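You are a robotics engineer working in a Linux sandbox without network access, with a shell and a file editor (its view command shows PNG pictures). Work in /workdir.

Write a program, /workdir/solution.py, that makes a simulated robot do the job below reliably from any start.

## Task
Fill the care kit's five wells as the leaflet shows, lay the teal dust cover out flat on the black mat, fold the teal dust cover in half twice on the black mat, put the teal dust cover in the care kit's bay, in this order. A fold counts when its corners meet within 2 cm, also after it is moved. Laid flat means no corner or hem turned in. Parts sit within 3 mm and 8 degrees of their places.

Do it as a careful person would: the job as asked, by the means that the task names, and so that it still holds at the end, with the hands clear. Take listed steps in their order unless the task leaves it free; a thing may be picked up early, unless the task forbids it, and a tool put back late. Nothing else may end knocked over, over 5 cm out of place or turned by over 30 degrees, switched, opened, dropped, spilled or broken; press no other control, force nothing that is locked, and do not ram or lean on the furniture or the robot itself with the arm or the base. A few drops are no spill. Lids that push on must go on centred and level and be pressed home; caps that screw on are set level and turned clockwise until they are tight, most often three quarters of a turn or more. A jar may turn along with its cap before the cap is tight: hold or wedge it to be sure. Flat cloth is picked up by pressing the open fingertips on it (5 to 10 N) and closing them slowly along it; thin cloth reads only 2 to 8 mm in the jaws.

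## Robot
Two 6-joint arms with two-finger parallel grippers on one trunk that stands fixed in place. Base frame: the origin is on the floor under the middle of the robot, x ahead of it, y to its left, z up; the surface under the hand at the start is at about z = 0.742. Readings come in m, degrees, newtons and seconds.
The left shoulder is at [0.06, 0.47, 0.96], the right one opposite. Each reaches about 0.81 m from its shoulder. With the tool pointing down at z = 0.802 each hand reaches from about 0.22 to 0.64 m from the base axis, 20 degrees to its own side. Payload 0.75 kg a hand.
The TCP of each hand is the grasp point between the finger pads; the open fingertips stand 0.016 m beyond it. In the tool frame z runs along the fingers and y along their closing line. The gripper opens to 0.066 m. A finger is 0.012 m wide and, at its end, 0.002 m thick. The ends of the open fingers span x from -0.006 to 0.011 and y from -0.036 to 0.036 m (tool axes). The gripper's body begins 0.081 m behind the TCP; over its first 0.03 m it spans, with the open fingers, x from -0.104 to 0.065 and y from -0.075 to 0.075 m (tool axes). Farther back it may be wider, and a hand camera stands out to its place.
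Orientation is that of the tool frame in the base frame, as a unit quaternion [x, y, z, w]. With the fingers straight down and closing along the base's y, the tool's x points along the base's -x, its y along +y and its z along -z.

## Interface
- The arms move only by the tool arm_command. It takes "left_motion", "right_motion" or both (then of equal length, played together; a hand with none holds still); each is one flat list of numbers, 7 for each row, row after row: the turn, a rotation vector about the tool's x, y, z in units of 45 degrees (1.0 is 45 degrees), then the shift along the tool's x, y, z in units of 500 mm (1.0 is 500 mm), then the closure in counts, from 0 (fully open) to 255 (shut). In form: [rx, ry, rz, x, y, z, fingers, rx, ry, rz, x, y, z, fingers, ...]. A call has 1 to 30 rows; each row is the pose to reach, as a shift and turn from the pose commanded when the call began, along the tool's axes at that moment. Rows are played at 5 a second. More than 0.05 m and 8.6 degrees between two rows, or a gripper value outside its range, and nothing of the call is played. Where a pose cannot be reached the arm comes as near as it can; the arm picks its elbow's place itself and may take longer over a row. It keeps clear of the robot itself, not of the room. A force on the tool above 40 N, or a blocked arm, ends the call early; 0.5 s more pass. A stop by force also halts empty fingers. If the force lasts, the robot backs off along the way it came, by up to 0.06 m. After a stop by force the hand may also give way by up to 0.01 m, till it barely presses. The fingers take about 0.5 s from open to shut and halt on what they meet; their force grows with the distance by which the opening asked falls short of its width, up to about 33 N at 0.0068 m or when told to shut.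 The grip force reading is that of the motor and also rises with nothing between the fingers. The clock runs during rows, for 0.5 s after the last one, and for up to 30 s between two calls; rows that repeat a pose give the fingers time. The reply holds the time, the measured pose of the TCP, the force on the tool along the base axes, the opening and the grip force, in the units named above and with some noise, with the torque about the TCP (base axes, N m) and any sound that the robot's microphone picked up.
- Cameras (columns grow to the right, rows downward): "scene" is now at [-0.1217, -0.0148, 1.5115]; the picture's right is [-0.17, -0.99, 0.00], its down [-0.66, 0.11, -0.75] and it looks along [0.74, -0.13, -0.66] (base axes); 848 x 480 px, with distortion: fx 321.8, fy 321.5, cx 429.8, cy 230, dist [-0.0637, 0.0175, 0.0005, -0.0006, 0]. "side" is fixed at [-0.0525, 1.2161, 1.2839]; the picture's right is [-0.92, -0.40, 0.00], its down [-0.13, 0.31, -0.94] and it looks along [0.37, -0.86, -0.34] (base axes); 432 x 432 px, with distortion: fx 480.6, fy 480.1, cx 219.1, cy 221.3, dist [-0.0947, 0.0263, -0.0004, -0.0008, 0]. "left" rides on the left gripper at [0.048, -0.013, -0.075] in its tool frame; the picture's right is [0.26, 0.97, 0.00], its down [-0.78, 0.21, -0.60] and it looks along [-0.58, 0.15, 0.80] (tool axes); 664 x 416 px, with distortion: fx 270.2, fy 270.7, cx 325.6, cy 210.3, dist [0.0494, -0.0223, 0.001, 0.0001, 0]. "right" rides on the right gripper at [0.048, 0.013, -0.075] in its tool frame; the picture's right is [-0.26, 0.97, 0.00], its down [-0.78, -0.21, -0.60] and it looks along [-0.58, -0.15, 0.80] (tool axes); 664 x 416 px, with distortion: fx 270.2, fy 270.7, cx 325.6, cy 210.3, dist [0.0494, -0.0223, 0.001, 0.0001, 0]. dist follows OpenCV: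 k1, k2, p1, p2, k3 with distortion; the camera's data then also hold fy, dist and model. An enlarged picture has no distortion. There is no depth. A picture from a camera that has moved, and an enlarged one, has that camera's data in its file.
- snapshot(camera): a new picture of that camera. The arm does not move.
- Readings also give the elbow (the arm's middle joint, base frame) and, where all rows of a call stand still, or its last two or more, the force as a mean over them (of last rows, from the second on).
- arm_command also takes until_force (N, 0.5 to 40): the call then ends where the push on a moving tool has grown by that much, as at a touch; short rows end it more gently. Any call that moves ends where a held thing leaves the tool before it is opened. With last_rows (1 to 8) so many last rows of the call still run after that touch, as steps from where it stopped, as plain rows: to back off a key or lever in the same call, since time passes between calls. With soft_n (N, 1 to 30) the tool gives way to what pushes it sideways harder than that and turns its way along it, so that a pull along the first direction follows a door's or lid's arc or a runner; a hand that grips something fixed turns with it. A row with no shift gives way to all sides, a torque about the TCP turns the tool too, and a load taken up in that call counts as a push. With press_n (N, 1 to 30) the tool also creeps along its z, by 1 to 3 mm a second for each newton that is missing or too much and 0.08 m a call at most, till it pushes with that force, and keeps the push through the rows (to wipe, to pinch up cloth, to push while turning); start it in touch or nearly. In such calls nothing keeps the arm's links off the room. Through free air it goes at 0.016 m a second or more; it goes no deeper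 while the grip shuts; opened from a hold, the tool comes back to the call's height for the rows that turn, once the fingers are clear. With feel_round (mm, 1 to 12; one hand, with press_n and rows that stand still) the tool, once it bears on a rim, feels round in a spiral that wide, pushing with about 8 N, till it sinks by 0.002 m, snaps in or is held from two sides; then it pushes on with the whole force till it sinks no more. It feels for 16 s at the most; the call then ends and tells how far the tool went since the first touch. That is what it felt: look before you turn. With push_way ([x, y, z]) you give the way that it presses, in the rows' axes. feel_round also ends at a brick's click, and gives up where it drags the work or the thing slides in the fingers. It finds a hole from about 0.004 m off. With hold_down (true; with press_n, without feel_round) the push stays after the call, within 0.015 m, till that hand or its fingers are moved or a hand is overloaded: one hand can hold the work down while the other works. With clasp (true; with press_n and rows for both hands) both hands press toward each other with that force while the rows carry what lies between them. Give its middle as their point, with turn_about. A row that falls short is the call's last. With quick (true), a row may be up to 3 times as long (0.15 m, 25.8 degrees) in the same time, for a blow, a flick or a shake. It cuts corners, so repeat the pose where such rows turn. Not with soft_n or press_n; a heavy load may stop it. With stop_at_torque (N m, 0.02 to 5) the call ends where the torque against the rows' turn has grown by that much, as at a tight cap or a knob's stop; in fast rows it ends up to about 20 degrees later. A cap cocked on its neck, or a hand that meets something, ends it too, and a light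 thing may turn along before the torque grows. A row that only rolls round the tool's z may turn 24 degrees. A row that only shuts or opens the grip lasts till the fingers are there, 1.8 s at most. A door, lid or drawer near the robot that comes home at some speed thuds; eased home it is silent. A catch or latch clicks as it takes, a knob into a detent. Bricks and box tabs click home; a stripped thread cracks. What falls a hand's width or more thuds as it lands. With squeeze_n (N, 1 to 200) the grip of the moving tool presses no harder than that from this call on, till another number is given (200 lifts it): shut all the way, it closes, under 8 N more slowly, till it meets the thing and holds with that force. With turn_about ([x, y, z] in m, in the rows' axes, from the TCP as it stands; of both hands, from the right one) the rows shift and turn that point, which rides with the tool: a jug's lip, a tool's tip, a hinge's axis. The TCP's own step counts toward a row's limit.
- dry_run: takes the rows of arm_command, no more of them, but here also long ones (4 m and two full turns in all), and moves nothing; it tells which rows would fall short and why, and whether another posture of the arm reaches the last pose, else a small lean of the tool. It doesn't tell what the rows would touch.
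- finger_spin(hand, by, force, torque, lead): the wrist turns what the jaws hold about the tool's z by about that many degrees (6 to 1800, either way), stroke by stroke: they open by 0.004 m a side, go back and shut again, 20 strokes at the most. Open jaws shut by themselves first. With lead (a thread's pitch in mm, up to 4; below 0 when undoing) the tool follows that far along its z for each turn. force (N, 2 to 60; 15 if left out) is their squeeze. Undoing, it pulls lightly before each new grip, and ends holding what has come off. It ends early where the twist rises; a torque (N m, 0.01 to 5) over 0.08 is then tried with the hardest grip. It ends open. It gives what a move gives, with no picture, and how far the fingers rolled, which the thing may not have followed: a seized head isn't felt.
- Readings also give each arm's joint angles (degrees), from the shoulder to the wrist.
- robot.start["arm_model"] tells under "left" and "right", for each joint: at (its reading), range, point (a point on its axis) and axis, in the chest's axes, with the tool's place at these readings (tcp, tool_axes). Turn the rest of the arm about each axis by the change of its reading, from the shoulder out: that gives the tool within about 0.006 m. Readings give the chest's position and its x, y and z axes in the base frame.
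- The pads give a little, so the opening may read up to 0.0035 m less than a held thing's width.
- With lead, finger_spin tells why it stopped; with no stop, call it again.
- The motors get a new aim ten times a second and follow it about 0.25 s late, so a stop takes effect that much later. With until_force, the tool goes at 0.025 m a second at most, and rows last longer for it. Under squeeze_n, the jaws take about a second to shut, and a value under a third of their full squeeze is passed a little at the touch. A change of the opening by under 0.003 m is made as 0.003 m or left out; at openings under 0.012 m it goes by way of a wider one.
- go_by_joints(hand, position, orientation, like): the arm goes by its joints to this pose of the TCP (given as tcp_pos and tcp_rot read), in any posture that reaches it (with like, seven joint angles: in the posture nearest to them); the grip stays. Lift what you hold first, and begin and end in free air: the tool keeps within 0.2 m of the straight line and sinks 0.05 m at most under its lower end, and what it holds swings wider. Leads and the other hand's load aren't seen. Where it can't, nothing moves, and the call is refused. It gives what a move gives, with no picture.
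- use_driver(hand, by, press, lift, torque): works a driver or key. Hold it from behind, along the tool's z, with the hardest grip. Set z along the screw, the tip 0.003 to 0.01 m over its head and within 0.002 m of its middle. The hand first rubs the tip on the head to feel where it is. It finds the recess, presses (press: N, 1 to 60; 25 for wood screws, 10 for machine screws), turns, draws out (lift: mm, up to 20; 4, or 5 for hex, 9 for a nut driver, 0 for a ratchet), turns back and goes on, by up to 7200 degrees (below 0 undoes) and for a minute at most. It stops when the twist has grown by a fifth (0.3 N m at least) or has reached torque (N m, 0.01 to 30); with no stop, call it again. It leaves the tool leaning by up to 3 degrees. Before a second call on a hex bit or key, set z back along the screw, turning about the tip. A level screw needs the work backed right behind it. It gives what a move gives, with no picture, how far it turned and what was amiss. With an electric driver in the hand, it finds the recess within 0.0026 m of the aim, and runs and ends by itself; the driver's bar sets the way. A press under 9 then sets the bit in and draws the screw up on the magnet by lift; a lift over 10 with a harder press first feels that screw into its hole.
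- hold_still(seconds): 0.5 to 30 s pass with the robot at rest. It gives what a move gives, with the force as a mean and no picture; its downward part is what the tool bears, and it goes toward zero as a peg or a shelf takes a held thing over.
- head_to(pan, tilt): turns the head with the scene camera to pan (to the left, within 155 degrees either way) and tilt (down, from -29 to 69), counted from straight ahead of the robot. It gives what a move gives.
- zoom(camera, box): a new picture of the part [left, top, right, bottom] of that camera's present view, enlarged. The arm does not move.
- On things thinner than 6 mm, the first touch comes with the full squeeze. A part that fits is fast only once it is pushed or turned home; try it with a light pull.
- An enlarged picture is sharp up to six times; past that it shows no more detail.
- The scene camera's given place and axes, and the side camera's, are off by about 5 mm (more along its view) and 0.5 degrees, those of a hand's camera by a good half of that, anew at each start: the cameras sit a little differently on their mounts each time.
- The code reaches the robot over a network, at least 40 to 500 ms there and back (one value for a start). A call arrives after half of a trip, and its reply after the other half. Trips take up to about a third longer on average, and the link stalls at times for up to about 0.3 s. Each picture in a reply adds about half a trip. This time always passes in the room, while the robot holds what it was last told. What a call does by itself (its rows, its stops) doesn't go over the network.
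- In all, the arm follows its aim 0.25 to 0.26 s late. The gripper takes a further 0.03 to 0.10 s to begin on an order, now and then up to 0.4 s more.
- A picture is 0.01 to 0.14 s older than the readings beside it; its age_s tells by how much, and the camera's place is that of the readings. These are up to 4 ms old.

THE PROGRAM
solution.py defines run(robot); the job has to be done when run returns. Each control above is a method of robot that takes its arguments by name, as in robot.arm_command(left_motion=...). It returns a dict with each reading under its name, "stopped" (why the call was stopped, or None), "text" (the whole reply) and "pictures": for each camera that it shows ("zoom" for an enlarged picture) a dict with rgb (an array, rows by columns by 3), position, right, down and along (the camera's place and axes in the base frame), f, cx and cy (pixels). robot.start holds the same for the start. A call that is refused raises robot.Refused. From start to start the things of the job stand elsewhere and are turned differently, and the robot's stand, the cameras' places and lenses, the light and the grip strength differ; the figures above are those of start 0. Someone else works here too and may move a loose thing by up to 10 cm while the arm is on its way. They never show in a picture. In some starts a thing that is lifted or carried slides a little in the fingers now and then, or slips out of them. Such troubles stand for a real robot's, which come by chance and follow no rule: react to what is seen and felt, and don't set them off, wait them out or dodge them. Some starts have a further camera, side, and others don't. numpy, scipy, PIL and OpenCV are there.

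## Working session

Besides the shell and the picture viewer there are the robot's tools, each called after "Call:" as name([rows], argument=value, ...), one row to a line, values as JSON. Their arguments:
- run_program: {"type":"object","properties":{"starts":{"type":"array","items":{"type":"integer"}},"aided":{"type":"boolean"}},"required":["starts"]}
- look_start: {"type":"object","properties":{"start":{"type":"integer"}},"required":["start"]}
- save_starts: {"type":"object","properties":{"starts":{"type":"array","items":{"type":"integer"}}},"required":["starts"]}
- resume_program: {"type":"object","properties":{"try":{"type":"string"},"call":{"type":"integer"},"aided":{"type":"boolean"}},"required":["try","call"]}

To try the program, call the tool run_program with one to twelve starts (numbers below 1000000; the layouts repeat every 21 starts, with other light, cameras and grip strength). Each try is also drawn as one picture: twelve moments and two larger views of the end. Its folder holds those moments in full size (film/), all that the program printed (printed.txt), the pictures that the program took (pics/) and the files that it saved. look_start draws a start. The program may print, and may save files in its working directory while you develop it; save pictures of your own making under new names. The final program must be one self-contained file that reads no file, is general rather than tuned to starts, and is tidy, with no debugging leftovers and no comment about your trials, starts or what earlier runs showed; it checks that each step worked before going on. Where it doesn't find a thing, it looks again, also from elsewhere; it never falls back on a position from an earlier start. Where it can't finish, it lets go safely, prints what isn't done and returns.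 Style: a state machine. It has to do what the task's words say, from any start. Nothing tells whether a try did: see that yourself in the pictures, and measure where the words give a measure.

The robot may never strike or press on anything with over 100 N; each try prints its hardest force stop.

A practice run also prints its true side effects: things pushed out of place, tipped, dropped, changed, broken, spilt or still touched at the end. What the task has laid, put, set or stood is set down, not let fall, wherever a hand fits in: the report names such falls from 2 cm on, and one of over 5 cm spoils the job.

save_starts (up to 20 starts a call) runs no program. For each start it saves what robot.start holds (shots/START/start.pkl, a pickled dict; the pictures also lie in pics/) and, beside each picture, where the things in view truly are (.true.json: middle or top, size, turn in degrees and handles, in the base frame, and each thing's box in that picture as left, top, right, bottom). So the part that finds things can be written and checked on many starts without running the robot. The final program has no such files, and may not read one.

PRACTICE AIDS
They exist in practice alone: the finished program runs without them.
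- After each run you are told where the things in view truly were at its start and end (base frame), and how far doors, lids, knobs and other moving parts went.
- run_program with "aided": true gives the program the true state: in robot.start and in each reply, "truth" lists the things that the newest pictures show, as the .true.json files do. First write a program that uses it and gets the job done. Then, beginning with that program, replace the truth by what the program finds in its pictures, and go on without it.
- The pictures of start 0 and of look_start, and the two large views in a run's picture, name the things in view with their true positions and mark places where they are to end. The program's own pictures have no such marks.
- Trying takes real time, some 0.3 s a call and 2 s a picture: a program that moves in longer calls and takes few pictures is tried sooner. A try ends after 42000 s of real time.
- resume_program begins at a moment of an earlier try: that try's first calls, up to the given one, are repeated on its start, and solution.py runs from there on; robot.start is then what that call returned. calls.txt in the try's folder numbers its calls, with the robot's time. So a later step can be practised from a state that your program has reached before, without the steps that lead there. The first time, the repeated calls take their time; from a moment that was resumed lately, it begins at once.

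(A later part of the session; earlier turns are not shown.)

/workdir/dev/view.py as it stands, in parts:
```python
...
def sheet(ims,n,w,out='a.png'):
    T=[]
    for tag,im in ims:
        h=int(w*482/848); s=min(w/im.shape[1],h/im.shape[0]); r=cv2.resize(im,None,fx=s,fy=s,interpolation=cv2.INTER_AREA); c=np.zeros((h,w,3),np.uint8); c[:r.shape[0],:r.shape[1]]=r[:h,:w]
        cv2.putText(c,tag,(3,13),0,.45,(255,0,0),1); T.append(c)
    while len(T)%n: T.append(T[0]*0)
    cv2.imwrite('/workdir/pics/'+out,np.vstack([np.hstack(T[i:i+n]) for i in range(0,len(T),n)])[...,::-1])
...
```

```bash
cd /workdir/dev; for s in 21 22 27 36 38; do echo "#### $s"; grep -h "^F \|lead" ../runs/137_start$s/out.txt | grep -B14 "TROUBLE fold_twice" | grep -v "^F laid\|^F undrawn\|^--" | cut -c1-135; done
```

```text
#### 21
F hanging2 ridge-wise [7, 8, 5, 1] cross [11, 1, -11, -2] z [52, 40, 44, 40] [2.2, 3.0]
F draped   [[6, 0, 18], [-5, -3, 8], [2, -1, 1], [-4, 4, 1]] GAP 20 plan 12 top 34 
F spine    w 3.3 tip [-11, 7, 9]
F handed   [[10, 0, 17], [-5, -2, 8], [0, -1, 1], [-5, 4, 1]] GAP 22 plan 16 top 42 
F mat      [[10, 0, 17], [-5, -3, 8], [0, -1, 1], [-5, 4, 1]] GAP 22 plan 16 top 17 
F seen 22
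F flat z [3, 1, 1, 1] sides [305, 313, 436, 414]
F ridge    ridge-wise [222, 219, -213, -216] cross [-117, 131, -117, 144] z [2, 1, 1, 5] [2.6, 2.2]
F strip    out [-39, -29, -31, -9] along [217, 216, -217, -219] z [6, 1, 2, 5] width 172 skew 1 [0.495 0.108]
F bared    out [-39, -29, -31, -9] along [217, 216, -217, -219] bare [18, 18]
F strip    out [-39, -29, -31, -9] along [217, 216, -217, -219] z [6, 1, 2, 5] width 172 skew 1 [0.495 0.108]
F bared    out [-39, -29, -31, -9] along [217, 216, -217, -219] bare [18, 18]
F TROUBLE fold_twice the hems of the first fold do not lie as they should
F ridge    ridge-wise [212, 219, -216, -211] cross [-124, 137, -134, 128] z [3, 5, 3, 17] [2.2, 2.2]
F strip    out [-22, -14, -14, -14] along [208, 220, -216, -216] z [3, 1, 5, 0] width 156 skew -1 [0.483 0.102]
F bared    out [-22, -14, -14, -14] along [208, 220, -216, -216] bare [0, 0]
F bared    out [-26, -14, -16, -14] along [206, 220, -213, -215] bare [9, 6]
F strip    out [-25, -13, -16, -13] along [204, 219, -215, -217] z [5, 1, 5, 0] width 156 skew 1 [0.484 0.101]
F bared    out [-25, -13, -16, -13] along [204, 219, -215, -217] bare [8, 7]
   lead -0.9
   lead -0.9
   lead -0.9
   lead -1.1
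   lead -1.1
F ridge2   ridge-wise [-43, -29, -29, -24] cross [197, 218, -205, -216] z [4, 1, 4, 0] [1.9, 0.0]
F TROUBLE fold_twice a pinch has missed a layer
#### 22
F strip    out [-17, -17, -17, -18] along [219, 217, -211, -220] z [2, 1, 15, 1] width 158 skew -1 [0.482 0.102]
F bared    out [-17, -17, -17, -18] along [219, 217, -211, -220] bare [0, 0]
F bared    out [-20, -17, -22, -18] along [217, 217, -206, -220] bare [5, 6]
F bared    out [-22, -17, -24, -18] along [217, 217, -205, -220] bare [7, 7]
F strip    out [-19, -15, -21, -16] along [217, 217, -206, -220] z [2, 1, 14, 1] width 160 skew -2 [0.486 0.105]
F bared    out [-19, -15, -21, -16] along [217, 217, -206, -220] bare [6, 6]
   lead -4.5
   lead -5.6
   lead -3.6
   lead -3.4
   lead -3.4
F ridge2   ridge-wise [-45, -39, -39, -33] cross [210, 217, -196, -212] z [3, 1, 14, 1] [2.2, 0.0]
F TROUBLE fold_twice a pinch has missed a layer
#### 27
F strip    out [-13, -20, -15, -17] along [217, 220, -218, -216] z [8, 5, 7, 1] width 155 skew 0 [0.478 0.099]
F bared    out [-13, -20, -15, -17] along [217, 220, -218, -216] bare [0, 0]
F bared    out [-16, -20, -22, -17] along [215, 220, -212, -215] bare [6, 7]
F bared    out [-18, -20, -22, -17] along [215, 220, -212, -215] bare [7, 7]
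F strip    out [-16, -20, -18, -15] along [213, 218, -215, -218] z [8, 5, 13, 1] width 156 skew 1 [0.48 0.1 ]
F bared    out [-16, -20, -18, -15] along [213, 218, -215, -218] bare [8, 8]
   lead -3.6
   lead -0.4
   lead -0.4
   lead -0.1
   lead -0.1
F ridge2   ridge-wise [-25, -23, -26, -22] cross [204, 217, -207, -216] z [6, 5, 12, 1] [1.9, 0.0]
F TROUBLE fold_twice a pinch has missed a layer
#### 36
F flat z [1, 3, 1, 15] sides [316, 306, 438, 410]
F ridge    ridge-wise [225, 217, -211, -213] cross [-116, 152, -138, 123] z [1, 2, 1, 21] [2.1, 2.1]
F strip    out [-38, -5, -18, -22] along [223, 213, -211, -224] z [2, 6, 3, 2] width 163 skew 0 [0.48  0.103]
F bared    out [-38, -5, -18, -22] along [223, 213, -211, -224] bare [20, 13]
F strip    out [-38, -5, -18, -23] along [223, 213, -211, -224] z [2, 6, 3, 2] width 163 skew 0 [0.48  0.102]
F bared    out [-38, -5, -18, -23] along [223, 213, -211, -224] bare [18, 15]
F TROUBLE fold_twice the hems of the first fold do not lie as they should
#### 38
F strip    out [-27, -16, -12, -12] along [220, 215, -214, -222] z [5, 1, 3, 1] width 159 skew 0 [0.487 0.105]
F bared    out [-27, -16, -12, -12] along [220, 215, -214, -222] bare [11, 4]
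F bared    out [-27, -16, -14, -12] along [220, 215, -214, -222] bare [11, 5]
F bared    out [-26, -16, -15, -12] along [220, 215, -213, -222] bare [12, 6]
F strip    out [-25, -16, -16, -13] along [220, 215, -213, -222] z [6, 1, 3, 1] width 160 skew 0 [0.489 0.104]
F bared    out [-25, -16, -16, -13] along [220, 215, -213, -222] bare [10, 7]
   lead 1.1
   lead -3.6
   lead -1.7
   lead 0.6
   lead 0.6
F ridge2   ridge-wise [-33, -19, -22, -18] cross [211, 215, -201, -216] z [6, 1, 8, 1] [2.0, 0.0]
F TROUBLE fold_twice a pinch has missed a layer
F ridge    ridge-wise [225, 221, -211, -213] cross [-116, 134, -138, 132] z [3, 1, 2, 9] [2.2, 2.0]
F strip    out [-27, -17, -6, -8] along [219, 219, -215, -216] z [7, 5, 6, -1] width 158 skew 1 [0.486 0.105]
F bared    out [-27, -17, -6, -8] along [219, 219, -215, -216] bare [9, 5]
F bared    out [-26, -17, -7, -8] along [220, 219, -212, -217] bare [9, 6]
F strip    out [-25, -16, -7, -8] along [220, 219, -213, -217] z [8, 6, 6, -1] width 160 skew 0 [0.488 0.105]
F bared    out [-25, -16, -7, -8] along [220, 219, -213, -217] bare [8, 7]
   lead -5.1
   lead 6.0
   lead -1.6
   lead 0.1
   lead 0.1
F ridge2   ridge-wise [-33, -17, -18, -17] cross [206, 209, -199, -208] z [6, 5, 6, 1] [2.0, 0.0]
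F TROUBLE fold_twice a pinch has missed a layer
```

```bash
cd /workdir/dev; cat p7_pinch.py
```

```text
# ---------------------------------------------------------------- handling the cloth

STIFFNESS = np.array([340.0, 340.0, 340.0, 100.0, 100.0, 100.0])  # N m a radian, for each joint
PRESS = 7.0
LAYER = 0.002
DECK = Block((0.0, 0.0), 0.895, half=(0.157, 0.8))  # the robot's own


class Slip(Trouble):
    """What a hand held has left it."""


class Pinch:
    """Where and how a hand pinches cloth.

    layers counts the cloth under the finger on the tool's -y and +y side; still is the side (-1 or 1) whose
    finger stays put while the other sweeps, or 0 if both move.
    """

    def __init__(self, point, azimuth, tilt, opening, layers, still=0, cost=0.0):
        self.point, self.azimuth, self.tilt, self.opening = np.array(point[:2], float), azimuth, tilt, opening
        self.layers, self.still, self.cost = layers, still, cost

    def pose(self, rise=0.0, opening=None):
        """The tool's pose once the jaws have closed to this opening."""
        opening = max(self.opening if opening is None else opening, 2 * LAYER * max(*self.layers, 1))
        low, high = (max(LAYER * count - 0.001, 0.0006) for count in self.layers)
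        bank = float(np.clip((high - low) / opening, -0.12, 0.12))
        centre = self.point + self.still * way(self.azimuth + 90) * (self.opening - opening) / 2
        level = (low + high) / 2 + self.still * (high - low - bank * opening) / 2
        level += 0.005 * abs(math.sin(math.radians(self.tilt)))
        return tip_pose(at(centre, MAT_Z + level + rise), attitude(self.azimuth, self.tilt, math.degrees(bank)))

    def shut(self):
        """Where the fingers meet."""
        return self.point + self.still * way(self.azimuth + 90) * self.opening / 2


def deck_gap(pose):
    return least_gap([DECK], pose[0] + BODY_POINTS @ pose[1].T)


def azimuth_of(axes):
    return heading(axes[:, 1]) - 90


def upright(arm, tip, azimuth):
    """The pose with the fingers' ends at tip, as upright as the reach and as near the azimuth as the wrist allows."""
    bearing = arm.bearing(tip)
    return leaned(arm, np.asarray(tip, float), attitude(bearing + np.clip(wrap(azimuth - bearing), -120, 120)))


def pinch_options(arm, point, jaw_way, opening, layers, still, blocks, cost=0.0):
    """The ways, best first, in which the arm can pinch with jaws that close along jaw_way."""
    options = []
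    for flip in (1, -1):
        azimuth = jaw_way - 90 * flip
        swing = wrap(azimuth - arm.bearing(point))
        for tilt in (-40, -34, -28, -20, -10, 0, 10, 20, 28, 34, 40) if abs(swing) < 165 else ():
            plan = Pinch(point, azimuth, tilt, opening, layers[::flip], still * flip)
            stretch = [arm.stretch(*plan.pose(0.0, width)) for width in (opening, 0.0)]
            plan.cost = cost + (tilt / 25) ** 2 + (swing / 80) ** 2 + max(0, max(stretch) - 0.57) * 80
            if min(stretch) > 0.24 and max(stretch) < 0.588:
                options.append(plan)
    for plan in sorted(options, key=lambda plan: plan.cost):
        if hand_gap(plan.pose(), opening, blocks) > 0.005 and deck_gap(plan.pose()) > 0.012:
            q = arm.posture(*plan.pose())
            if q is not None and abs(q[5]) < 2.88 and q[4] > 0.3 and forearm_gap(arm, q, blocks) > 0.01:
                yield plan


def plan_pinch(arm, outline, spot, jaw_way, blocks, weight, facing):
    """The best way for this arm to pinch the cloth at the spot, with jaws closing about along jaw_way; or None.

    If facing is a point, the hand's azimuth has to be toward it.
    """
    plans = []
    for off in sorted(range(-60, 61, 10), key=abs):
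        cost = weight * (off / 20) ** 2
        if all(cost < plan.cost for plan in plans):
            point, opening = outline.bite(spot, jaw_way + off, 0.056)
            layers = (outline.inside(point + np.outer([-1, 1], way(jaw_way + off)) * opening / 2) > 0).astype(int)
            options = pinch_options(arm, point, jaw_way + off, opening, layers, layers[1] - layers[0], blocks, cost)
            plans += itertools.islice((plan for plan in options
                                       if facing is None or way(plan.azimuth) @ unit(facing[:2] - spot) > -0.1), 1)
    return min(plans, key=lambda plan: plan.cost, default=None)


def plan_tip_pinch(arm, outline, tip, blocks, facing=None):
    """A pinch astride a pointed tip, or across the edge of a blunt one."""
    pointed = tip.angle < 118
    spot = tip.point + tip.inward * (0.022 if tip.angle < 85 else 0.016)
    return plan_pinch(arm, outline, spot, heading(tip.inward) + 90 * pointed, blocks, 1.0 if pointed else 0.3, facing)


def holds(arm):
    return arm.grip > 250 and arm.opening > 0.0003 and not arm.bereft


def pressing(arm, q, force, opening):
    """The row that holds the fingertips at this posture and presses them down; it leads the joints past their friction."""
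    pos, _, points, ways = arm.chain(q)
    levers, (sag, trail) = Arm.jacobian(pos, points, ways)[2], arm.play(q)
    return np.r_[q - sag - force * levers / STIFFNESS - trail * np.clip(levers / 0.15, -1, 1) * np.clip(force, 0, 1), counts(opening)]


def pinch(rig, plans, blocks, tries=1):
    """Presses the open fingertips down, closes them slowly and lifts a little; returns the hands that hold cloth."""
    travel(rig, {name: plan.pose(0.035) for name, plan in plans.items()}, blocks,
           {name: plan.opening for name, plan in plans.items()})
    empty = dict(plans)
    for left in reversed(range(tries)):
        touch_down(rig, empty)
        gather(rig, empty)
        lift_pinch(rig, empty)
        empty = {name: plan for name, plan in empty.items() if not holds(rig[name])}
        if not empty or not left:
            break
        hook("note", "pinch again", list(empty))
        for name, plan in empty.items():
            plan.opening = min(plan.opening + 0.005, 0.064)
            rig.jaws([name], plan.opening)
    return [name for name in plans if name not in empty]


def touch_down(rig, plans, force=PRESS):
    """Lowers the open fingertips onto the cloth and presses them down."""
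    hook("hover", rig, plans)
    postures = rig.trace({name: [plan.pose()] for name, plan in plans.items()}, 0.035, 36)
    rig.send({name: rig.aims(name, postures[name]) + [pressing(rig[name], postures[name][-1], force, plan.opening)]
              for name, plan in plans.items()})
    hook("down", rig, plans)


def draw_back(rig, plans, shifts):
    """Moves the pressing fingertips, and the top layer with them, by these shifts."""
    starts = {name: rig[name].tip[:2] for name in shifts}
    for _ in range(4):
        tracks = {}
        for name, shift in shifts.items():
            arm, plan = rig[name], plans[name]
            left = length(shift) - (arm.tip[:2] - starts[name]) @ unit(shift)
            for _ in range(3 if left > 0.001 else 0):
                plan.point = plan.point + unit(shift) * left / 3
                tracks.setdefault(name, []).append(pressing(arm, arm.nearest(*plan.pose(), arm.q), 0.6 * PRESS, plan.opening))
        if not tracks:
            return
        rig.send(tracks)


def gather(rig, plans, force=PRESS):
    """Closes the pressing fingertips slowly."""
    tracks = {name: [] for name in plans}
    for name, plan in plans.items():
        q = rig[name].q
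        for share in np.linspace(1, 0, 17)[1:]:
            q = rig[name].nearest(*plan.pose(0.0, share * plan.opening), q)
            tracks[name].append(pressing(rig[name], q, force * (0.4 + 0.5 * share), share * plan.opening))
    done = 0
    for least in range(1, 16, 2):
        if rig.send({name: track[done:] for name, track in tracks.items()}):
            break
        done = max(least, min(int(np.interp(-rig[name].opening, [-plan.opening, 0], [-1, 15])) for name, plan in plans.items()))
    hook("shut", rig, plans)


def lift_pinch(rig, plans, rise=0.035):
    rig.jaws(plans, 0.0)
    for _ in range(3):
        if rig.move({name: [plan.pose(rise, 0.0)] for name, plan in plans.items()}, speed=0.05, opening=0.0):
            break
    hook("lift", rig, plans)


def carry_along(rig, postures, holders=None):
    """Moves hands, of which these or all hold something, and goes on after a stop as long as they still hold it."""
    for _ in range(4):
        arrived = rig.follow(postures)
        if not all(holds(rig[name]) for name in holders or postures):
            raise Slip("the load slipped out of the fingers")
        if arrived:
            return
        done = int(np.argmin(sum(length(np.array(track) - rig[name].q) for name, track in postures.items())))
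        postures = {name: [rig[name].q] + track[min(done + 1, len(track) - 1):] for name, track in postures.items()}
    raise Trouble(f"the hand keeps being stopped: {rig.stopped}")


def carry(rig, paths, speed=0.13):
    carry_along(rig, rig.trace(paths, speed, 36))


def held_path(rig, pinches, steps):
    """Poses that carry what these pinches hold, taut and as one piece, through steps of (place, rise, turn)."""
    middle, paths = np.mean([plan.point for plan in pinches.values()], 0), {}
    for name, plan in pinches.items():
        arm, (pos, axes), paths[name] = rig[name], plan.pose(0.0, 0.0), []
        offset = plan.point - middle + 0.0013 * unit(plan.point - middle)
        for place, rise, turn in steps:
            tip = at(place, (pos + axes @ TIP)[2] + rise) + rot(UP * math.radians(turn)) @ at(offset, 0.0)
            swing = wrap(plan.azimuth - arm.bearing(plan.point)) + turn + arm.bearing(plan.point) - arm.bearing(tip)
            twist = np.clip(swing, -155, 155) - swing
            paths[name].append(leaned(arm, tip, rot(UP * math.radians(turn + twist)) @ axes, 0.585))
    return paths


def let_go(rig, aways, opening=0.03):
    """Opens the jaws, each toward the given direction while its other finger stays put, and lifts them clear."""
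    starts = {}
    for name, away in aways.items():
        axes = rig[name].pose[1]
        shift = axes[:, 1] * float(np.clip(3 * (at(away, 0.0) @ axes[:, 1]), -1, 1)) * opening / 2
        starts[name] = rig[name].tip + at(shift, max(shift[2], 0.0) + 0.001), axes
    rig.move({name: [leaned(rig[name], tip, axes, 0.588)] for name, (tip, axes) in starts.items()}, 0.02, opening=opening)
    rig.move({name: [leaned(rig[name], tip + at(aways[name] * out, up), axes, 0.588) for out, up in ((0.004, 0.025), (0.01, 0.06))]
              for name, (tip, axes) in starts.items()}, speed=0.08, opening=opening)


def flat_axes(side, direction, dip, roll=0.0):
    """Tool axes for a flat grip from the left or the right: one finger above the other, pointing down by dip."""
    return attitude(side * direction, 90 - dip) @ rot([0, 0, -side * math.radians(90 + roll)])


def draw_out(rig, names, opening=0.018):
    """Opens leaning jaws above their lower fingers, and draws them back from the cloth."""
    paths = {}
    for name in names:
        tip, axes = rig[name].tip, rig[name].pose[1]
        tip = tip + axes[:, 1] * np.clip(3 * axes[2, 1], -1, 1) * opening / 2
        paths[name] = [leaned(rig[name], tip - back * axes[:, 2], axes, 0.588) for back in (0.0, 0.07)]
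    rig.move({name: path[:1] for name, path in paths.items()}, 0.02, opening=opening)
    rig.move({name: path[1:] for name, path in paths.items()}, 0.06)


def pointing_in(arm, tip, dip, roll):
    """The pose at tip in which the fingers point across to the other side, as far as the reach allows."""
    for direction in range(-90, -44, 2):
        axes = flat_axes(SIDE[arm.name], direction, dip, roll)
        if arm.stretch(*tip_pose(tip, axes)) < 0.58:
            break
    return leaned(arm, np.asarray(tip), axes, 0.582)
```

```bash
cd /workdir/dev; grep -n "def hem_band" -B22 -A62 p6_cloth.py; cat hooksm.py | sed -n 1,57p | cut -c1-250; ls ../runs/137_start22 | grep -v ckpt; for d in ../runs/137_*; do echo $(basename $d) $(grep -h "lead \|^F ridge2" $d/out.txt | sed 's/F ridge2 *ridge-wise \(\[[^]]*\]\).*\(\[[^]]*\]\)$/\1\2 |/; s/ *lead//' | tr '\n' ' '); done
```

```text
138-        steps, direction = np.arange(-0.06, 0.0601, 0.001), way(jaw_way)
139-        lines = spot + steps[:, None, None] * direction + np.array([[-0.006], [0.0], [0.006]]) * normal_of(direction)
140-        free = (self.inside(lines) < 0).all(1)
141-        low, high = max(steps[free & (steps < 0)], default=-0.06), min(steps[free & (steps > 0)], default=0.06)
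142-        if high - low < 0.052:
143-            return spot + direction * (low + high) / 2, min(high - low + 0.018, 0.064)
144-        edge, sign = (low, 1) if -low < high else (high, -1)
145-        return spot + direction * (edge + sign * (widest / 2 - 0.007)), widest
146-
147-
148-def find_cloth(camera, z=CLOTH_Z):
149-    mask = cv2.morphologyEx(teal(camera).astype(np.uint8), cv2.MORPH_OPEN, np.ones((2, 2), np.uint8))
150-    mask = cv2.morphologyEx(mask, cv2.MORPH_CLOSE, np.ones((3, 3), np.uint8))
151-    contours = [c[:, 0].astype(float) for c in cv2.findContours(mask, cv2.RETR_EXTERNAL, cv2.CHAIN_APPROX_NONE)[0]
152-                if len(c) > 20]
153-    contours = [c for c in contours if (camera.ray(c)[:, 2] < -0.2).all() and camera.ground(c, z)[:, 0].min() < 0.8]
154-    if not contours:
155-        return None
156-    outline = Outline(camera, max(contours, key=lambda c: cv2.contourArea(c.astype(np.float32))), z)
157-    return outline if outline.area > 0.003 else None
158-
159-
160:def hem_band(camera, near, out):
161-    """Where the lowest hem runs near this point, and how much of it the hem above leaves bare."""
162-    steps = np.arange(-0.04, 0.03, 0.00025)
163-    places = near + steps[:, None, None] * out + np.linspace(-0.016, 0.016, 17)[:, None] * normal_of(out)
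164-    pixels = camera.pixel(at(places, MAT_Z + 0.002))
165-    covered = steps[sample(teal(camera).astype(np.float32), pixels, 0.0).mean(1) > 0.5]
166-    if len(covered) < 20:
167-        raise Trouble("the dust cover does not lie as it should")
168-    shade = np.log(sample(camera.rgb[..., 1], pixels, 0.0) + 3).mean(1)
169-    dips = ndimage.gaussian_filter1d(shade, 3, order=2) * (abs(covered.max() - 0.016 - steps) < 0.0125)
170-    return near + covered.max() * out, covered.max() - steps[dips.argmax()] if dips.max() > 0.0012 else 0.0
171-
172-
173-def finger_lead(camera, plan, out):
174-    """How far the open fingertips, which touch the cloth, stand out beyond its upper hem."""
175-    edge, bare = hem_band(camera, plan.point, out)
176-    steps, aside = np.arange(-0.02, -0.0015, 0.00025), np.linspace(-0.005, 0.005, 21)
177-    cloth, leads = teal(camera).astype(np.float32), []
178-    for side in (-1, 1):
179-        places = edge + steps[:, None, None] * out + (side * plan.opening / 2 + aside)[:, None] * normal_of(out)
180-        hidden = (sample(cloth, camera.pixel(at(places, MAT_Z + 0.002)), 0.0) < 0.5).any(1)
181-        leads.append(steps[np.argmin(np.r_[hidden[:-1], False])] + bare)
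182-    return np.array(leads)
183-
184-
185-def corner_spread(camera, outs, z):
186-    """How far apart the packet's loose corners lie; outs are roughly their hems' outward ways.
187-
188-    The lower corners show in the silhouette; the top one is where the layer within all the hems' shadows ends.
189-    """
190-    cloth = find_cloth(camera, z)
191-    if cloth is None:
192-        raise Trouble("the corners of the dust cover are not in sight")
193-    rim = np.roll(cloth.points, -int(np.argmax(cloth.points @ outs.sum(0))), 0)
194-    outward = heading(unit(rim[25] - rim[65]) + unit(rim[-25] - rim[-65]))
195-    sharp = (unit(np.roll(rim, 3, 0) - rim) * unit(np.roll(rim, -3, 0) - rim)).sum(1) > -0.6
196-    convex = (normal_of(np.roll(rim, -3, 0) - rim) * (np.roll(rim, 3, 0) - rim)).sum(1) > 0
197-    grid = Grid(rim[0] - 0.09, rim[0] + 0.09, 0.0005)
198-    depth = (rim[0] - grid.xy) @ np.array([way(outward - 45), way(outward + 45)]).T
199-    shadows = ndimage.label(grid.view(camera, z, dark_lines(camera, teal(camera))) > 0.7, np.ones((3, 3)))[0]
200-    long = [k + 1 for k, box in enumerate(ndimage.find_objects(shadows)) if length(shadows[box].shape) * grid.cell > 0.018]
201-    room = grid.cell * ndimage.distance_transform_edt((cloth.inside(grid.xy) > 0) & ~np.isin(shadows, long))
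202-    layers = ndimage.label((room > 0.006) & (depth.max(-1) < 0.065))[0]
203-    innermost = layers[(layers > 0) & (depth.min(-1) > 0.05)]
204-    if not len(innermost):
205-        return math.inf
206-    top = grid.xy[layers == np.bincount(innermost).argmax()]
207-    corners = np.vstack([rim[0], top[np.argmax(top @ way(outward))] + 0.009 * way(outward),
208-                         rim[sharp & convex & (length(rim - rim[0]) < 0.045) & camera.shows(at(rim, z), 12)]])
209-    hook("spread", grid, layers, corners)
210-    return length(corners[:, None] - corners).max()
_hook=hook
def hook(*a):
    try: hook1(*a)
    except Trouble as e: print('hook',e)
    except Exception:
        import traceback; print(traceback.format_exc())
def seen(job): return job.rig.robot.thing('cover') is not None
def four(job):
    """near-left(top), far-left(bottom), near-right, far-right"""
    return mine(job)[job.order]
def I(a): return (np.asarray(a)*1e3).round().astype(int).tolist()
def ws(job): return [round(job.rig[h].opening*1e3,1) for h in (job.far,OTHER[job.far])]
def ctx(job): return dict(far=getattr(job,'far',None),mat=(job.mat.centre,job.mat.turn),C=four(job) if seen(job) and hasattr(job,'order') else None)
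def around(p,dx,dy,zs): return np.array([[p[0]+a,p[1]+b,z] for a in(-dx,dx) for b in(-dy,dy) for z in zs])
def ridge_frame(job):
    rig=job.rig
    if job.second:
        H,O=rig[OTHER[job.far]].tip,rig[job.far].tip; e=unit((H-O)[:2]); return H,e,-normal_of(e)
    L,R=rig['left'].tip,rig['right'].tip; e=unit((L-R)[:2]); return (L+R)/2,e,-normal_of(e)
def hook1(kind,*a):
    job=JOB; rig=job.rig
    if kind=='flat':
        C=mine(job); job.order=[int(np.argmax(C[:,:2]@v)) for v in ((-1,1),(1,1),(-1,-1),(1,-1))]; job.second=False; C=four(job)
        print('F flat z',I(C[:,2]-MAT_Z),'sides',I(length(C[[0,2,0,1]]-C[[1,3,2,3]])))
    elif kind in('ridge','pairs'):
        tag=a[1]+('2' if job.second and a[1][-1]!='2' else ''); m=(rig['left'].tip+rig['right'].tip)/2
        if tag=='ridge': keep(job,rig.enlarge(around(m,.17,.25,(MAT_Z,m[2]))),tag,**ctx(job))
        elif tag in('half','hanging'): return
        elif tag=='laid': rig.look('scene')
        elif tag=='hanging2': keep(job,rig.enlarge(around(m,.04,.13,(m[2]+.02,m[2]-.25))),tag,**ctx(job))
        elif tag=='laid2': rig.look('scene')
        else:
            keep(job,rig.enlarge(around(m,.12,.25,(MAT_Z,m[2]))),tag,**ctx(job))
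        o,e,n=ridge_frame(job); C=four(job)
        print('F %-8s'%tag,'ridge-wise',I((C[:,:2]-o[:2])@e),'cross',I((C[:,:2]-o[:2])@n),'z',I(C[:,2]-MAT_Z),ws(job))
    elif kind=='strip':
        _,along,out,P=a; job.second=True; C=four(job); job.frame=(P[1],out,along)
        print('F strip    out',I((C[:,:2]-P[1])@out),'along',I((C[:,:2]-P[1])@along),'z',I(C[:,2]-MAT_Z),'width',I((P[1]-P[0])@out),'skew',I((P[1]-P[0])@along),P[0].round(3))
    elif kind=='bared':
        o,out,along=job.frame; keep(job,a[1],'bared',**ctx(job)); C=four(job)
        print('F bared    out',I((C[:,:2]-o)@out),'along',I((C[:,:2]-o)@along),'bare',I(list(a[2].values())))
    elif kind=='spine':
        if a[1]=='down': pass
        else: print('F spine    w %.1f'%(rig['right'].opening*1e3),'tip',I(rig['right'].tip-at(job.spine.point,MAT_Z)))
    elif kind=='undrawn':
        o,out,along=job.frame; keep(job,rig.enlarge(around(o-.06*out,.1,.22,(MAT_Z,))),'undrawn',**ctx(job)); C=four(job)
        print('F undrawn  out',I((C[:,:2]-o)@out),'along',I((C[:,:2]-o)@along))
    elif kind=='tent':
        P=a[1]; h=OTHER[job.far]; o,out,along=job.frame
        keep(job,rig.enlarge(around(o-.06*out,.09,.08,(MAT_Z,MAT_Z+.02))),'tent',**ctx(job)); C=four(job)
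        print('F tent     out',I((C[:,:2]-o)@out),'along',I((C[:,:2]-o)@along),ws(job))
    elif kind in('hover','down','shut','lift','astride','opened','over'):
        _,P=a
        if getattr(job,'second',0) and 0:
            for h,p in P.items():
                tag=kind+('O' if h==job.far else 'H'); (kind=='shut' and h!=job.far) and keep(job,rig.look(h),tag,**ctx(job))
                if kind!='hover': print('   ',tag,'off',I(rig[h].pose[0]-p.pose(.035*(kind=='lift'),None if kind=='down' else 0)[0]),'w %.1f'%(rig[h].opening*1e3),lean(rig,h))
cal_371.5_429.8_230.0.pkl
calls.txt
film
film.png
log.pkl
out.txt
pics
printed.txt
solution.py
137_start21 7.5 7.5 2.3 [4, 8, 4, 7][2.2, 3.3] | -0.9 -0.9 -0.9 -1.1 -1.1 [-43, -29, -29, -24][1.9, 0.0] |
137_start22 -4.5 -5.6 -3.6 -3.4 -3.4 [-45, -39, -39, -33][2.2, 0.0] | -2.2 2.4 [9, 5, -2, 1][2.2, 3.3] |
137_start23 1.8 [1, 2, 1, 7][3.8, 3.8] | 3.6 [2, 7, 1, 4][1.9, 3.8] |
137_start25 1.6 [6, 11, -3, 4][1.9, 3.4] | 0.8 2.8 [-5, 1, 0, 5][3.2, 3.4] |
137_start27 2.1 [4, 9, 1, 4][2.2, 3.2] | -3.6 -0.4 -0.4 -0.1 -0.1 [-25, -23, -26, -22][1.9, 0.0] |
137_start29
137_start32 1.8 [-1, 2, 5, 8][2.1, 4.0] | -1.1 3.0 [-4, 4, -3, 6][1.9, 3.4] |
137_start34 3.1 [-3, 1, 8, 9][2.3, 4.4] | -2.9 6.3 3.1 [1, 2, -2, 3][2.2, 4.0] | 2.1 [-3, 10, 0, 2][2.1, 3.6] |
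137_start36
137_start38 -0.2 0.0 3.9 [-10, -2, 7, 8][2.0, 3.6] | 1.1 -3.6 -1.7 0.6 0.6 [-33, -19, -22, -18][2.0, 0.0] | -5.1 6.0 -1.6 0.1 0.1 [-33, -17, -18, -17][2.0, 0.0] |
137_start40
137_start41
```

```bash
cd /workdir/dev; for s in 21 22 27 38; do grep -h "STATE fold_twice\|STATE leave\|STATE take_sp" ../runs/137_start$s/out.txt | cut -d' ' -f3,4 | tr '\n' ' '; echo; done; ls ../runs/137_start22/pics | wc -l; ls ../runs/137_start22/pics | grep right.png | tail -12; ls ../runs/137_start22/pics | tail -3; cat view.py | head -30
```

```text
fold_twice 319 take_spine 346 fold_twice 442 leave_cloth 444 leave_cloth 460 fold_twice 610 leave_cloth 639 
fold_twice 357 leave_cloth 385 fold_twice 597 take_spine 622 
fold_twice 311 take_spine 332 fold_twice 541 leave_cloth 569 
fold_twice 326 take_spine 358 fold_twice 492 leave_cloth 521 fold_twice 624 leave_cloth 652 
284
233_right.png
236_right.png
247_right.png
410_right.png
412_right.png
415_right.png
418_right.png
421_right.png
424_right.png
661_right.png
663_right.png
666_right.png
704_zoom.png
705_zoom.json
705_zoom.png
import sys,pickle,glob,re,numpy as np,cv2
def load(run,pat=None):
    L=[]
    with open(f'/workdir/runs/{run}/log.pkl','rb') as f:
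        while True:
            try: e=pickle.load(f)
            except EOFError: return L
            if pat and not re.search(pat,e['tag']): continue
            if e['rgb'].ndim<3: e['rgb']=cv2.imdecode(e['rgb'],1)[...,::-1].copy()
            L.append(e)
def sheet(ims,n,w,out='a.png'):
    T=[]
    for tag,im in ims:
        h=int(w*482/848); s=min(w/im.shape[1],h/im.shape[0]); r=cv2.resize(im,None,fx=s,fy=s,interpolation=cv2.INTER_AREA); c=np.zeros((h,w,3),np.uint8); c[:r.shape[0],:r.shape[1]]=r[:h,:w]
        cv2.putText(c,tag,(3,13),0,.45,(255,0,0),1); T.append(c)
    while len(T)%n: T.append(T[0]*0)
    cv2.imwrite('/workdir/pics/'+out,np.vstack([np.hstack(T[i:i+n]) for i in range(0,len(T),n)])[...,::-1])
if __name__=='__main__':
    pat,n,w=sys.argv[1],int(sys.argv[2]),int(sys.argv[3]); ims=[]
    for run in sys.argv[4:]:
        for e in load(run,pat):
            if re.search(pat,e['tag']): ims.append((f"{run.split('start')[1]}:{e['n']} {e['tag']}",e.get('drawn',e['rgb'])))
    sheet(ims,n,w); print(len(ims))
```

```bash
cd /workdir/dev; for s in 21 22 27 38; do echo $s $(ls ../runs/137_start$s/pics | grep right.png | sed 's/_right.png//' | awk '$1>280' | tr '\n' ' '); done; cat ../runs/137_start22/pics/412_right.json | tr -d ' \n' | cut -c1-500; echo; grep -n "class Camera" -A50 p1_base.py; grep -n "def teal" -A10 p*.py; grep -n "def look" -A14 p2_arm.py; grep -n "def dark_lines" -A16 p*.py
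```

```text
21 367 369 372 375 670 672 675 678 681 684
22 410 412 415 418 421 424 661 663 666
27 359 361 416 598 600 603 606 609 612
38 376 378 381 384 444 547 549 552 556 559 562 684 686 689 692 695 698
{"position":[0.2661,0.0568,0.7953],"right":[-0.0407,0.9955,0.085],"down":[0.3416,-0.0661,0.9375],"along":[0.939,0.0673,-0.3374],"f":270.2,"cx":325.6,"cy":210.3,"fy":270.7,"dist":[0.0494,-0.0223,0.001,0.0001,0],"model":"radial","age_s":0.044}

84:class Camera:
85-    """One picture, with its lens and pose."""
86-
87-    def __init__(self, picture):
88-        self.rgb = picture["rgb"]
89-        self.pos = np.array(picture["position"], float)
90-        u, _, v = np.linalg.svd(np.array([picture["right"], picture["down"], picture["along"]], float).T)
91-        self.axes = u @ v
92-        self.focal = np.array([picture["f"], picture.get("fy", picture["f"])], float)
93-        self.centre = np.array([picture["cx"], picture["cy"]], float)
94-        self.lens = np.array(picture.get("dist", np.zeros(5)), float)
95-        self.size = np.array(self.rgb.shape[1::-1])
96-
97-    def placed(self, axes, pos):
98-        other = copy.copy(self)
99-        other.axes, other.pos = axes, pos
100-        return other
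101-
102-    def _distort(self, x, y):
103-        k1, k2, p1, p2, k3 = self.lens
104-        r2 = np.minimum(x * x + y * y, 3.0)
105-        gain = 1 + r2 * (k1 + r2 * (k2 + r2 * k3))
106-        return x * gain + 2 * p1 * x * y + p2 * (r2 + 2 * x * x), y * gain + p1 * (r2 + 2 * y * y) + 2 * p2 * x * y
107-
108-    def pixel(self, points):
109-        local = (np.asarray(points, float) - self.pos) @ self.axes
110-        depth = np.maximum(local[..., 2], 1e-3)
111-        return np.stack(self._distort(local[..., 0] / depth, local[..., 1] / depth), -1) * self.focal + self.centre
112-
113-    def local_ray(self, pixels):
114-        seen = (np.asarray(pixels, float) - self.centre) / self.focal
115-        x, y = seen[..., 0], seen[..., 1]
116-        for _ in range(6):
117-            dx, dy = self._distort(x, y)
118-            x, y = x + seen[..., 0] - dx, y + seen[..., 1] - dy
119-        return unit(np.stack([x, y, np.ones_like(x)], -1))
120-
121-    def ray(self, pixels):
122-        return self.local_ray(pixels) @ self.axes.T
123-
124-    def ground(self, pixels, z):
125-        ray = self.ray(pixels)
126-        return self.pos + ray * ((z - self.pos[2]) / ray[..., 2])[..., None]
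127-
128-    def shows(self, points, margin=0.0):
129-        pixels = self.pixel(points)
130-        ahead = (np.asarray(points) - self.pos) @ self.axes[:, 2] > 0.02
131-        return ahead & (pixels >= margin).all(-1) & (pixels <= self.size - 1 - margin).all(-1)
132-
133-    def light(self):
134-        """The picture in linear light."""
p6_cloth.py:12:def teal(camera):
p6_cloth.py-13-    """Mask of the cloth's colour."""
p6_cloth.py-14-    red, green, blue = cv2.split(cv2.GaussianBlur(camera.rgb.astype(np.float32), (0, 0), 0.8))
p6_cloth.py-15-    cyan = np.minimum(green, blue)
p6_cloth.py-16-    return (cyan - red > 0.24 * cyan + 4) & (abs(green - blue) < 0.55 * (np.maximum(green, blue) - red))
p6_cloth.py-17-
p6_cloth.py-18-
p6_cloth.py-19-def dark_lines(camera, mask):
p6_cloth.py-20-    """The thin shadows that hems and folds throw on the cloth below them, from 0 to 1."""
p6_cloth.py-21-    value = cv2.GaussianBlur(np.log(camera.rgb[..., 1:].astype(np.float32).mean(2) + 3), (0, 0), 1.0)
p6_cloth.py-22-    xx, yy, xy = (cv2.Sobel(value, -1, dx, dy, ksize=3) / 4 for dx, dy in ((2, 0), (0, 2), (1, 1)))
326:    def look(self, name):
327-        camera = self._true_camera(name, self.robot.snapshot(camera=name)["pictures"][name])
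328-        if name == "scene":
329-            self.head = camera
330-        return camera
331-
332-    def enlarge(self, points, margin=6, view=None):
333-        """An enlargement that holds all these points, of a camera's present view or else of the head camera's."""
334-        view = view or self.head
335-        pixels = view.pixel(points)
336-        low = np.clip(pixels.min(0) - margin, 0, view.size - 21)
337-        high = np.clip(pixels.max(0) + margin, low + 20, view.size - 1)
338-        reply = self.robot.zoom(camera=view.name, box=[int(v) for v in (*low, *high)])
339-        return self._true_camera(view.name, reply["pictures"]["zoom"])
340-
p6_cloth.py:19:def dark_lines(camera, mask):
p6_cloth.py-20-    """The thin shadows that hems and folds throw on the cloth below them, from 0 to 1."""
p6_cloth.py-21-    value = cv2.GaussianBlur(np.log(camera.rgb[..., 1:].astype(np.float32).mean(2) + 3), (0, 0), 1.0)
p6_cloth.py-22-    xx, yy, xy = (cv2.Sobel(value, -1, dx, dy, ksize=3) / 4 for dx, dy in ((2, 0), (0, 2), (1, 1)))
p6_cloth.py-23-    ridge = (xx + yy) / 2 + np.hypot((xx - yy) / 2, xy)
p6_cloth.py-24-    within = cv2.erode(mask.astype(np.uint8), np.ones((5, 5), np.uint8)) > 0
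p6_cloth.py-25-    grain = max(float(np.median(ridge[within])), 0.002) if within.any() else 1.0
p6_cloth.py-26-    return cv2.dilate(np.clip(ridge / (3 * grain) - 1, 0, 1) * within, np.ones((3, 3), np.uint8))
p6_cloth.py-27-
p6_cloth.py-28-
p6_cloth.py-29-class Outline:
p6_cloth.py-30-    """The cloth's silhouette and the lines within it, laid onto the mat's plane."""
p6_cloth.py-31-
p6_cloth.py-32-    def __init__(self, camera, contour, z):
p6_cloth.py-33-        self.cut_off = bool(((contour < 2) | (contour > camera.size - 3)).any())
p6_cloth.py-34-        points = camera.ground(ndimage.gaussian_filter1d(contour, 1.0, axis=0, mode="wrap"), z)[:, :2]
p6_cloth.py-35-        if cv2.contourArea(points.astype(np.float32), True) < 0:
```

```bash
cd /workdir/dev; python3 - <<'E'
from view import *
L=[(21,(367,369,372,375)),(21,(670,672,675,678)),(22,(410,412,415,418)),(27,(598,600,603,606)),(38,(547,549,552,556)),(38,(684,686,689,692))]
ims=[]
for s,ns in L:
    for n in ns:
        im=cv2.imread(f'/workdir/runs/137_start{s}/pics/{n}_right.png')[...,::-1]; ims.append((f'{s}:{n}',im[90:330,115:535]))
sheet(ims,4,480)
E
```

```text
(no output)
```

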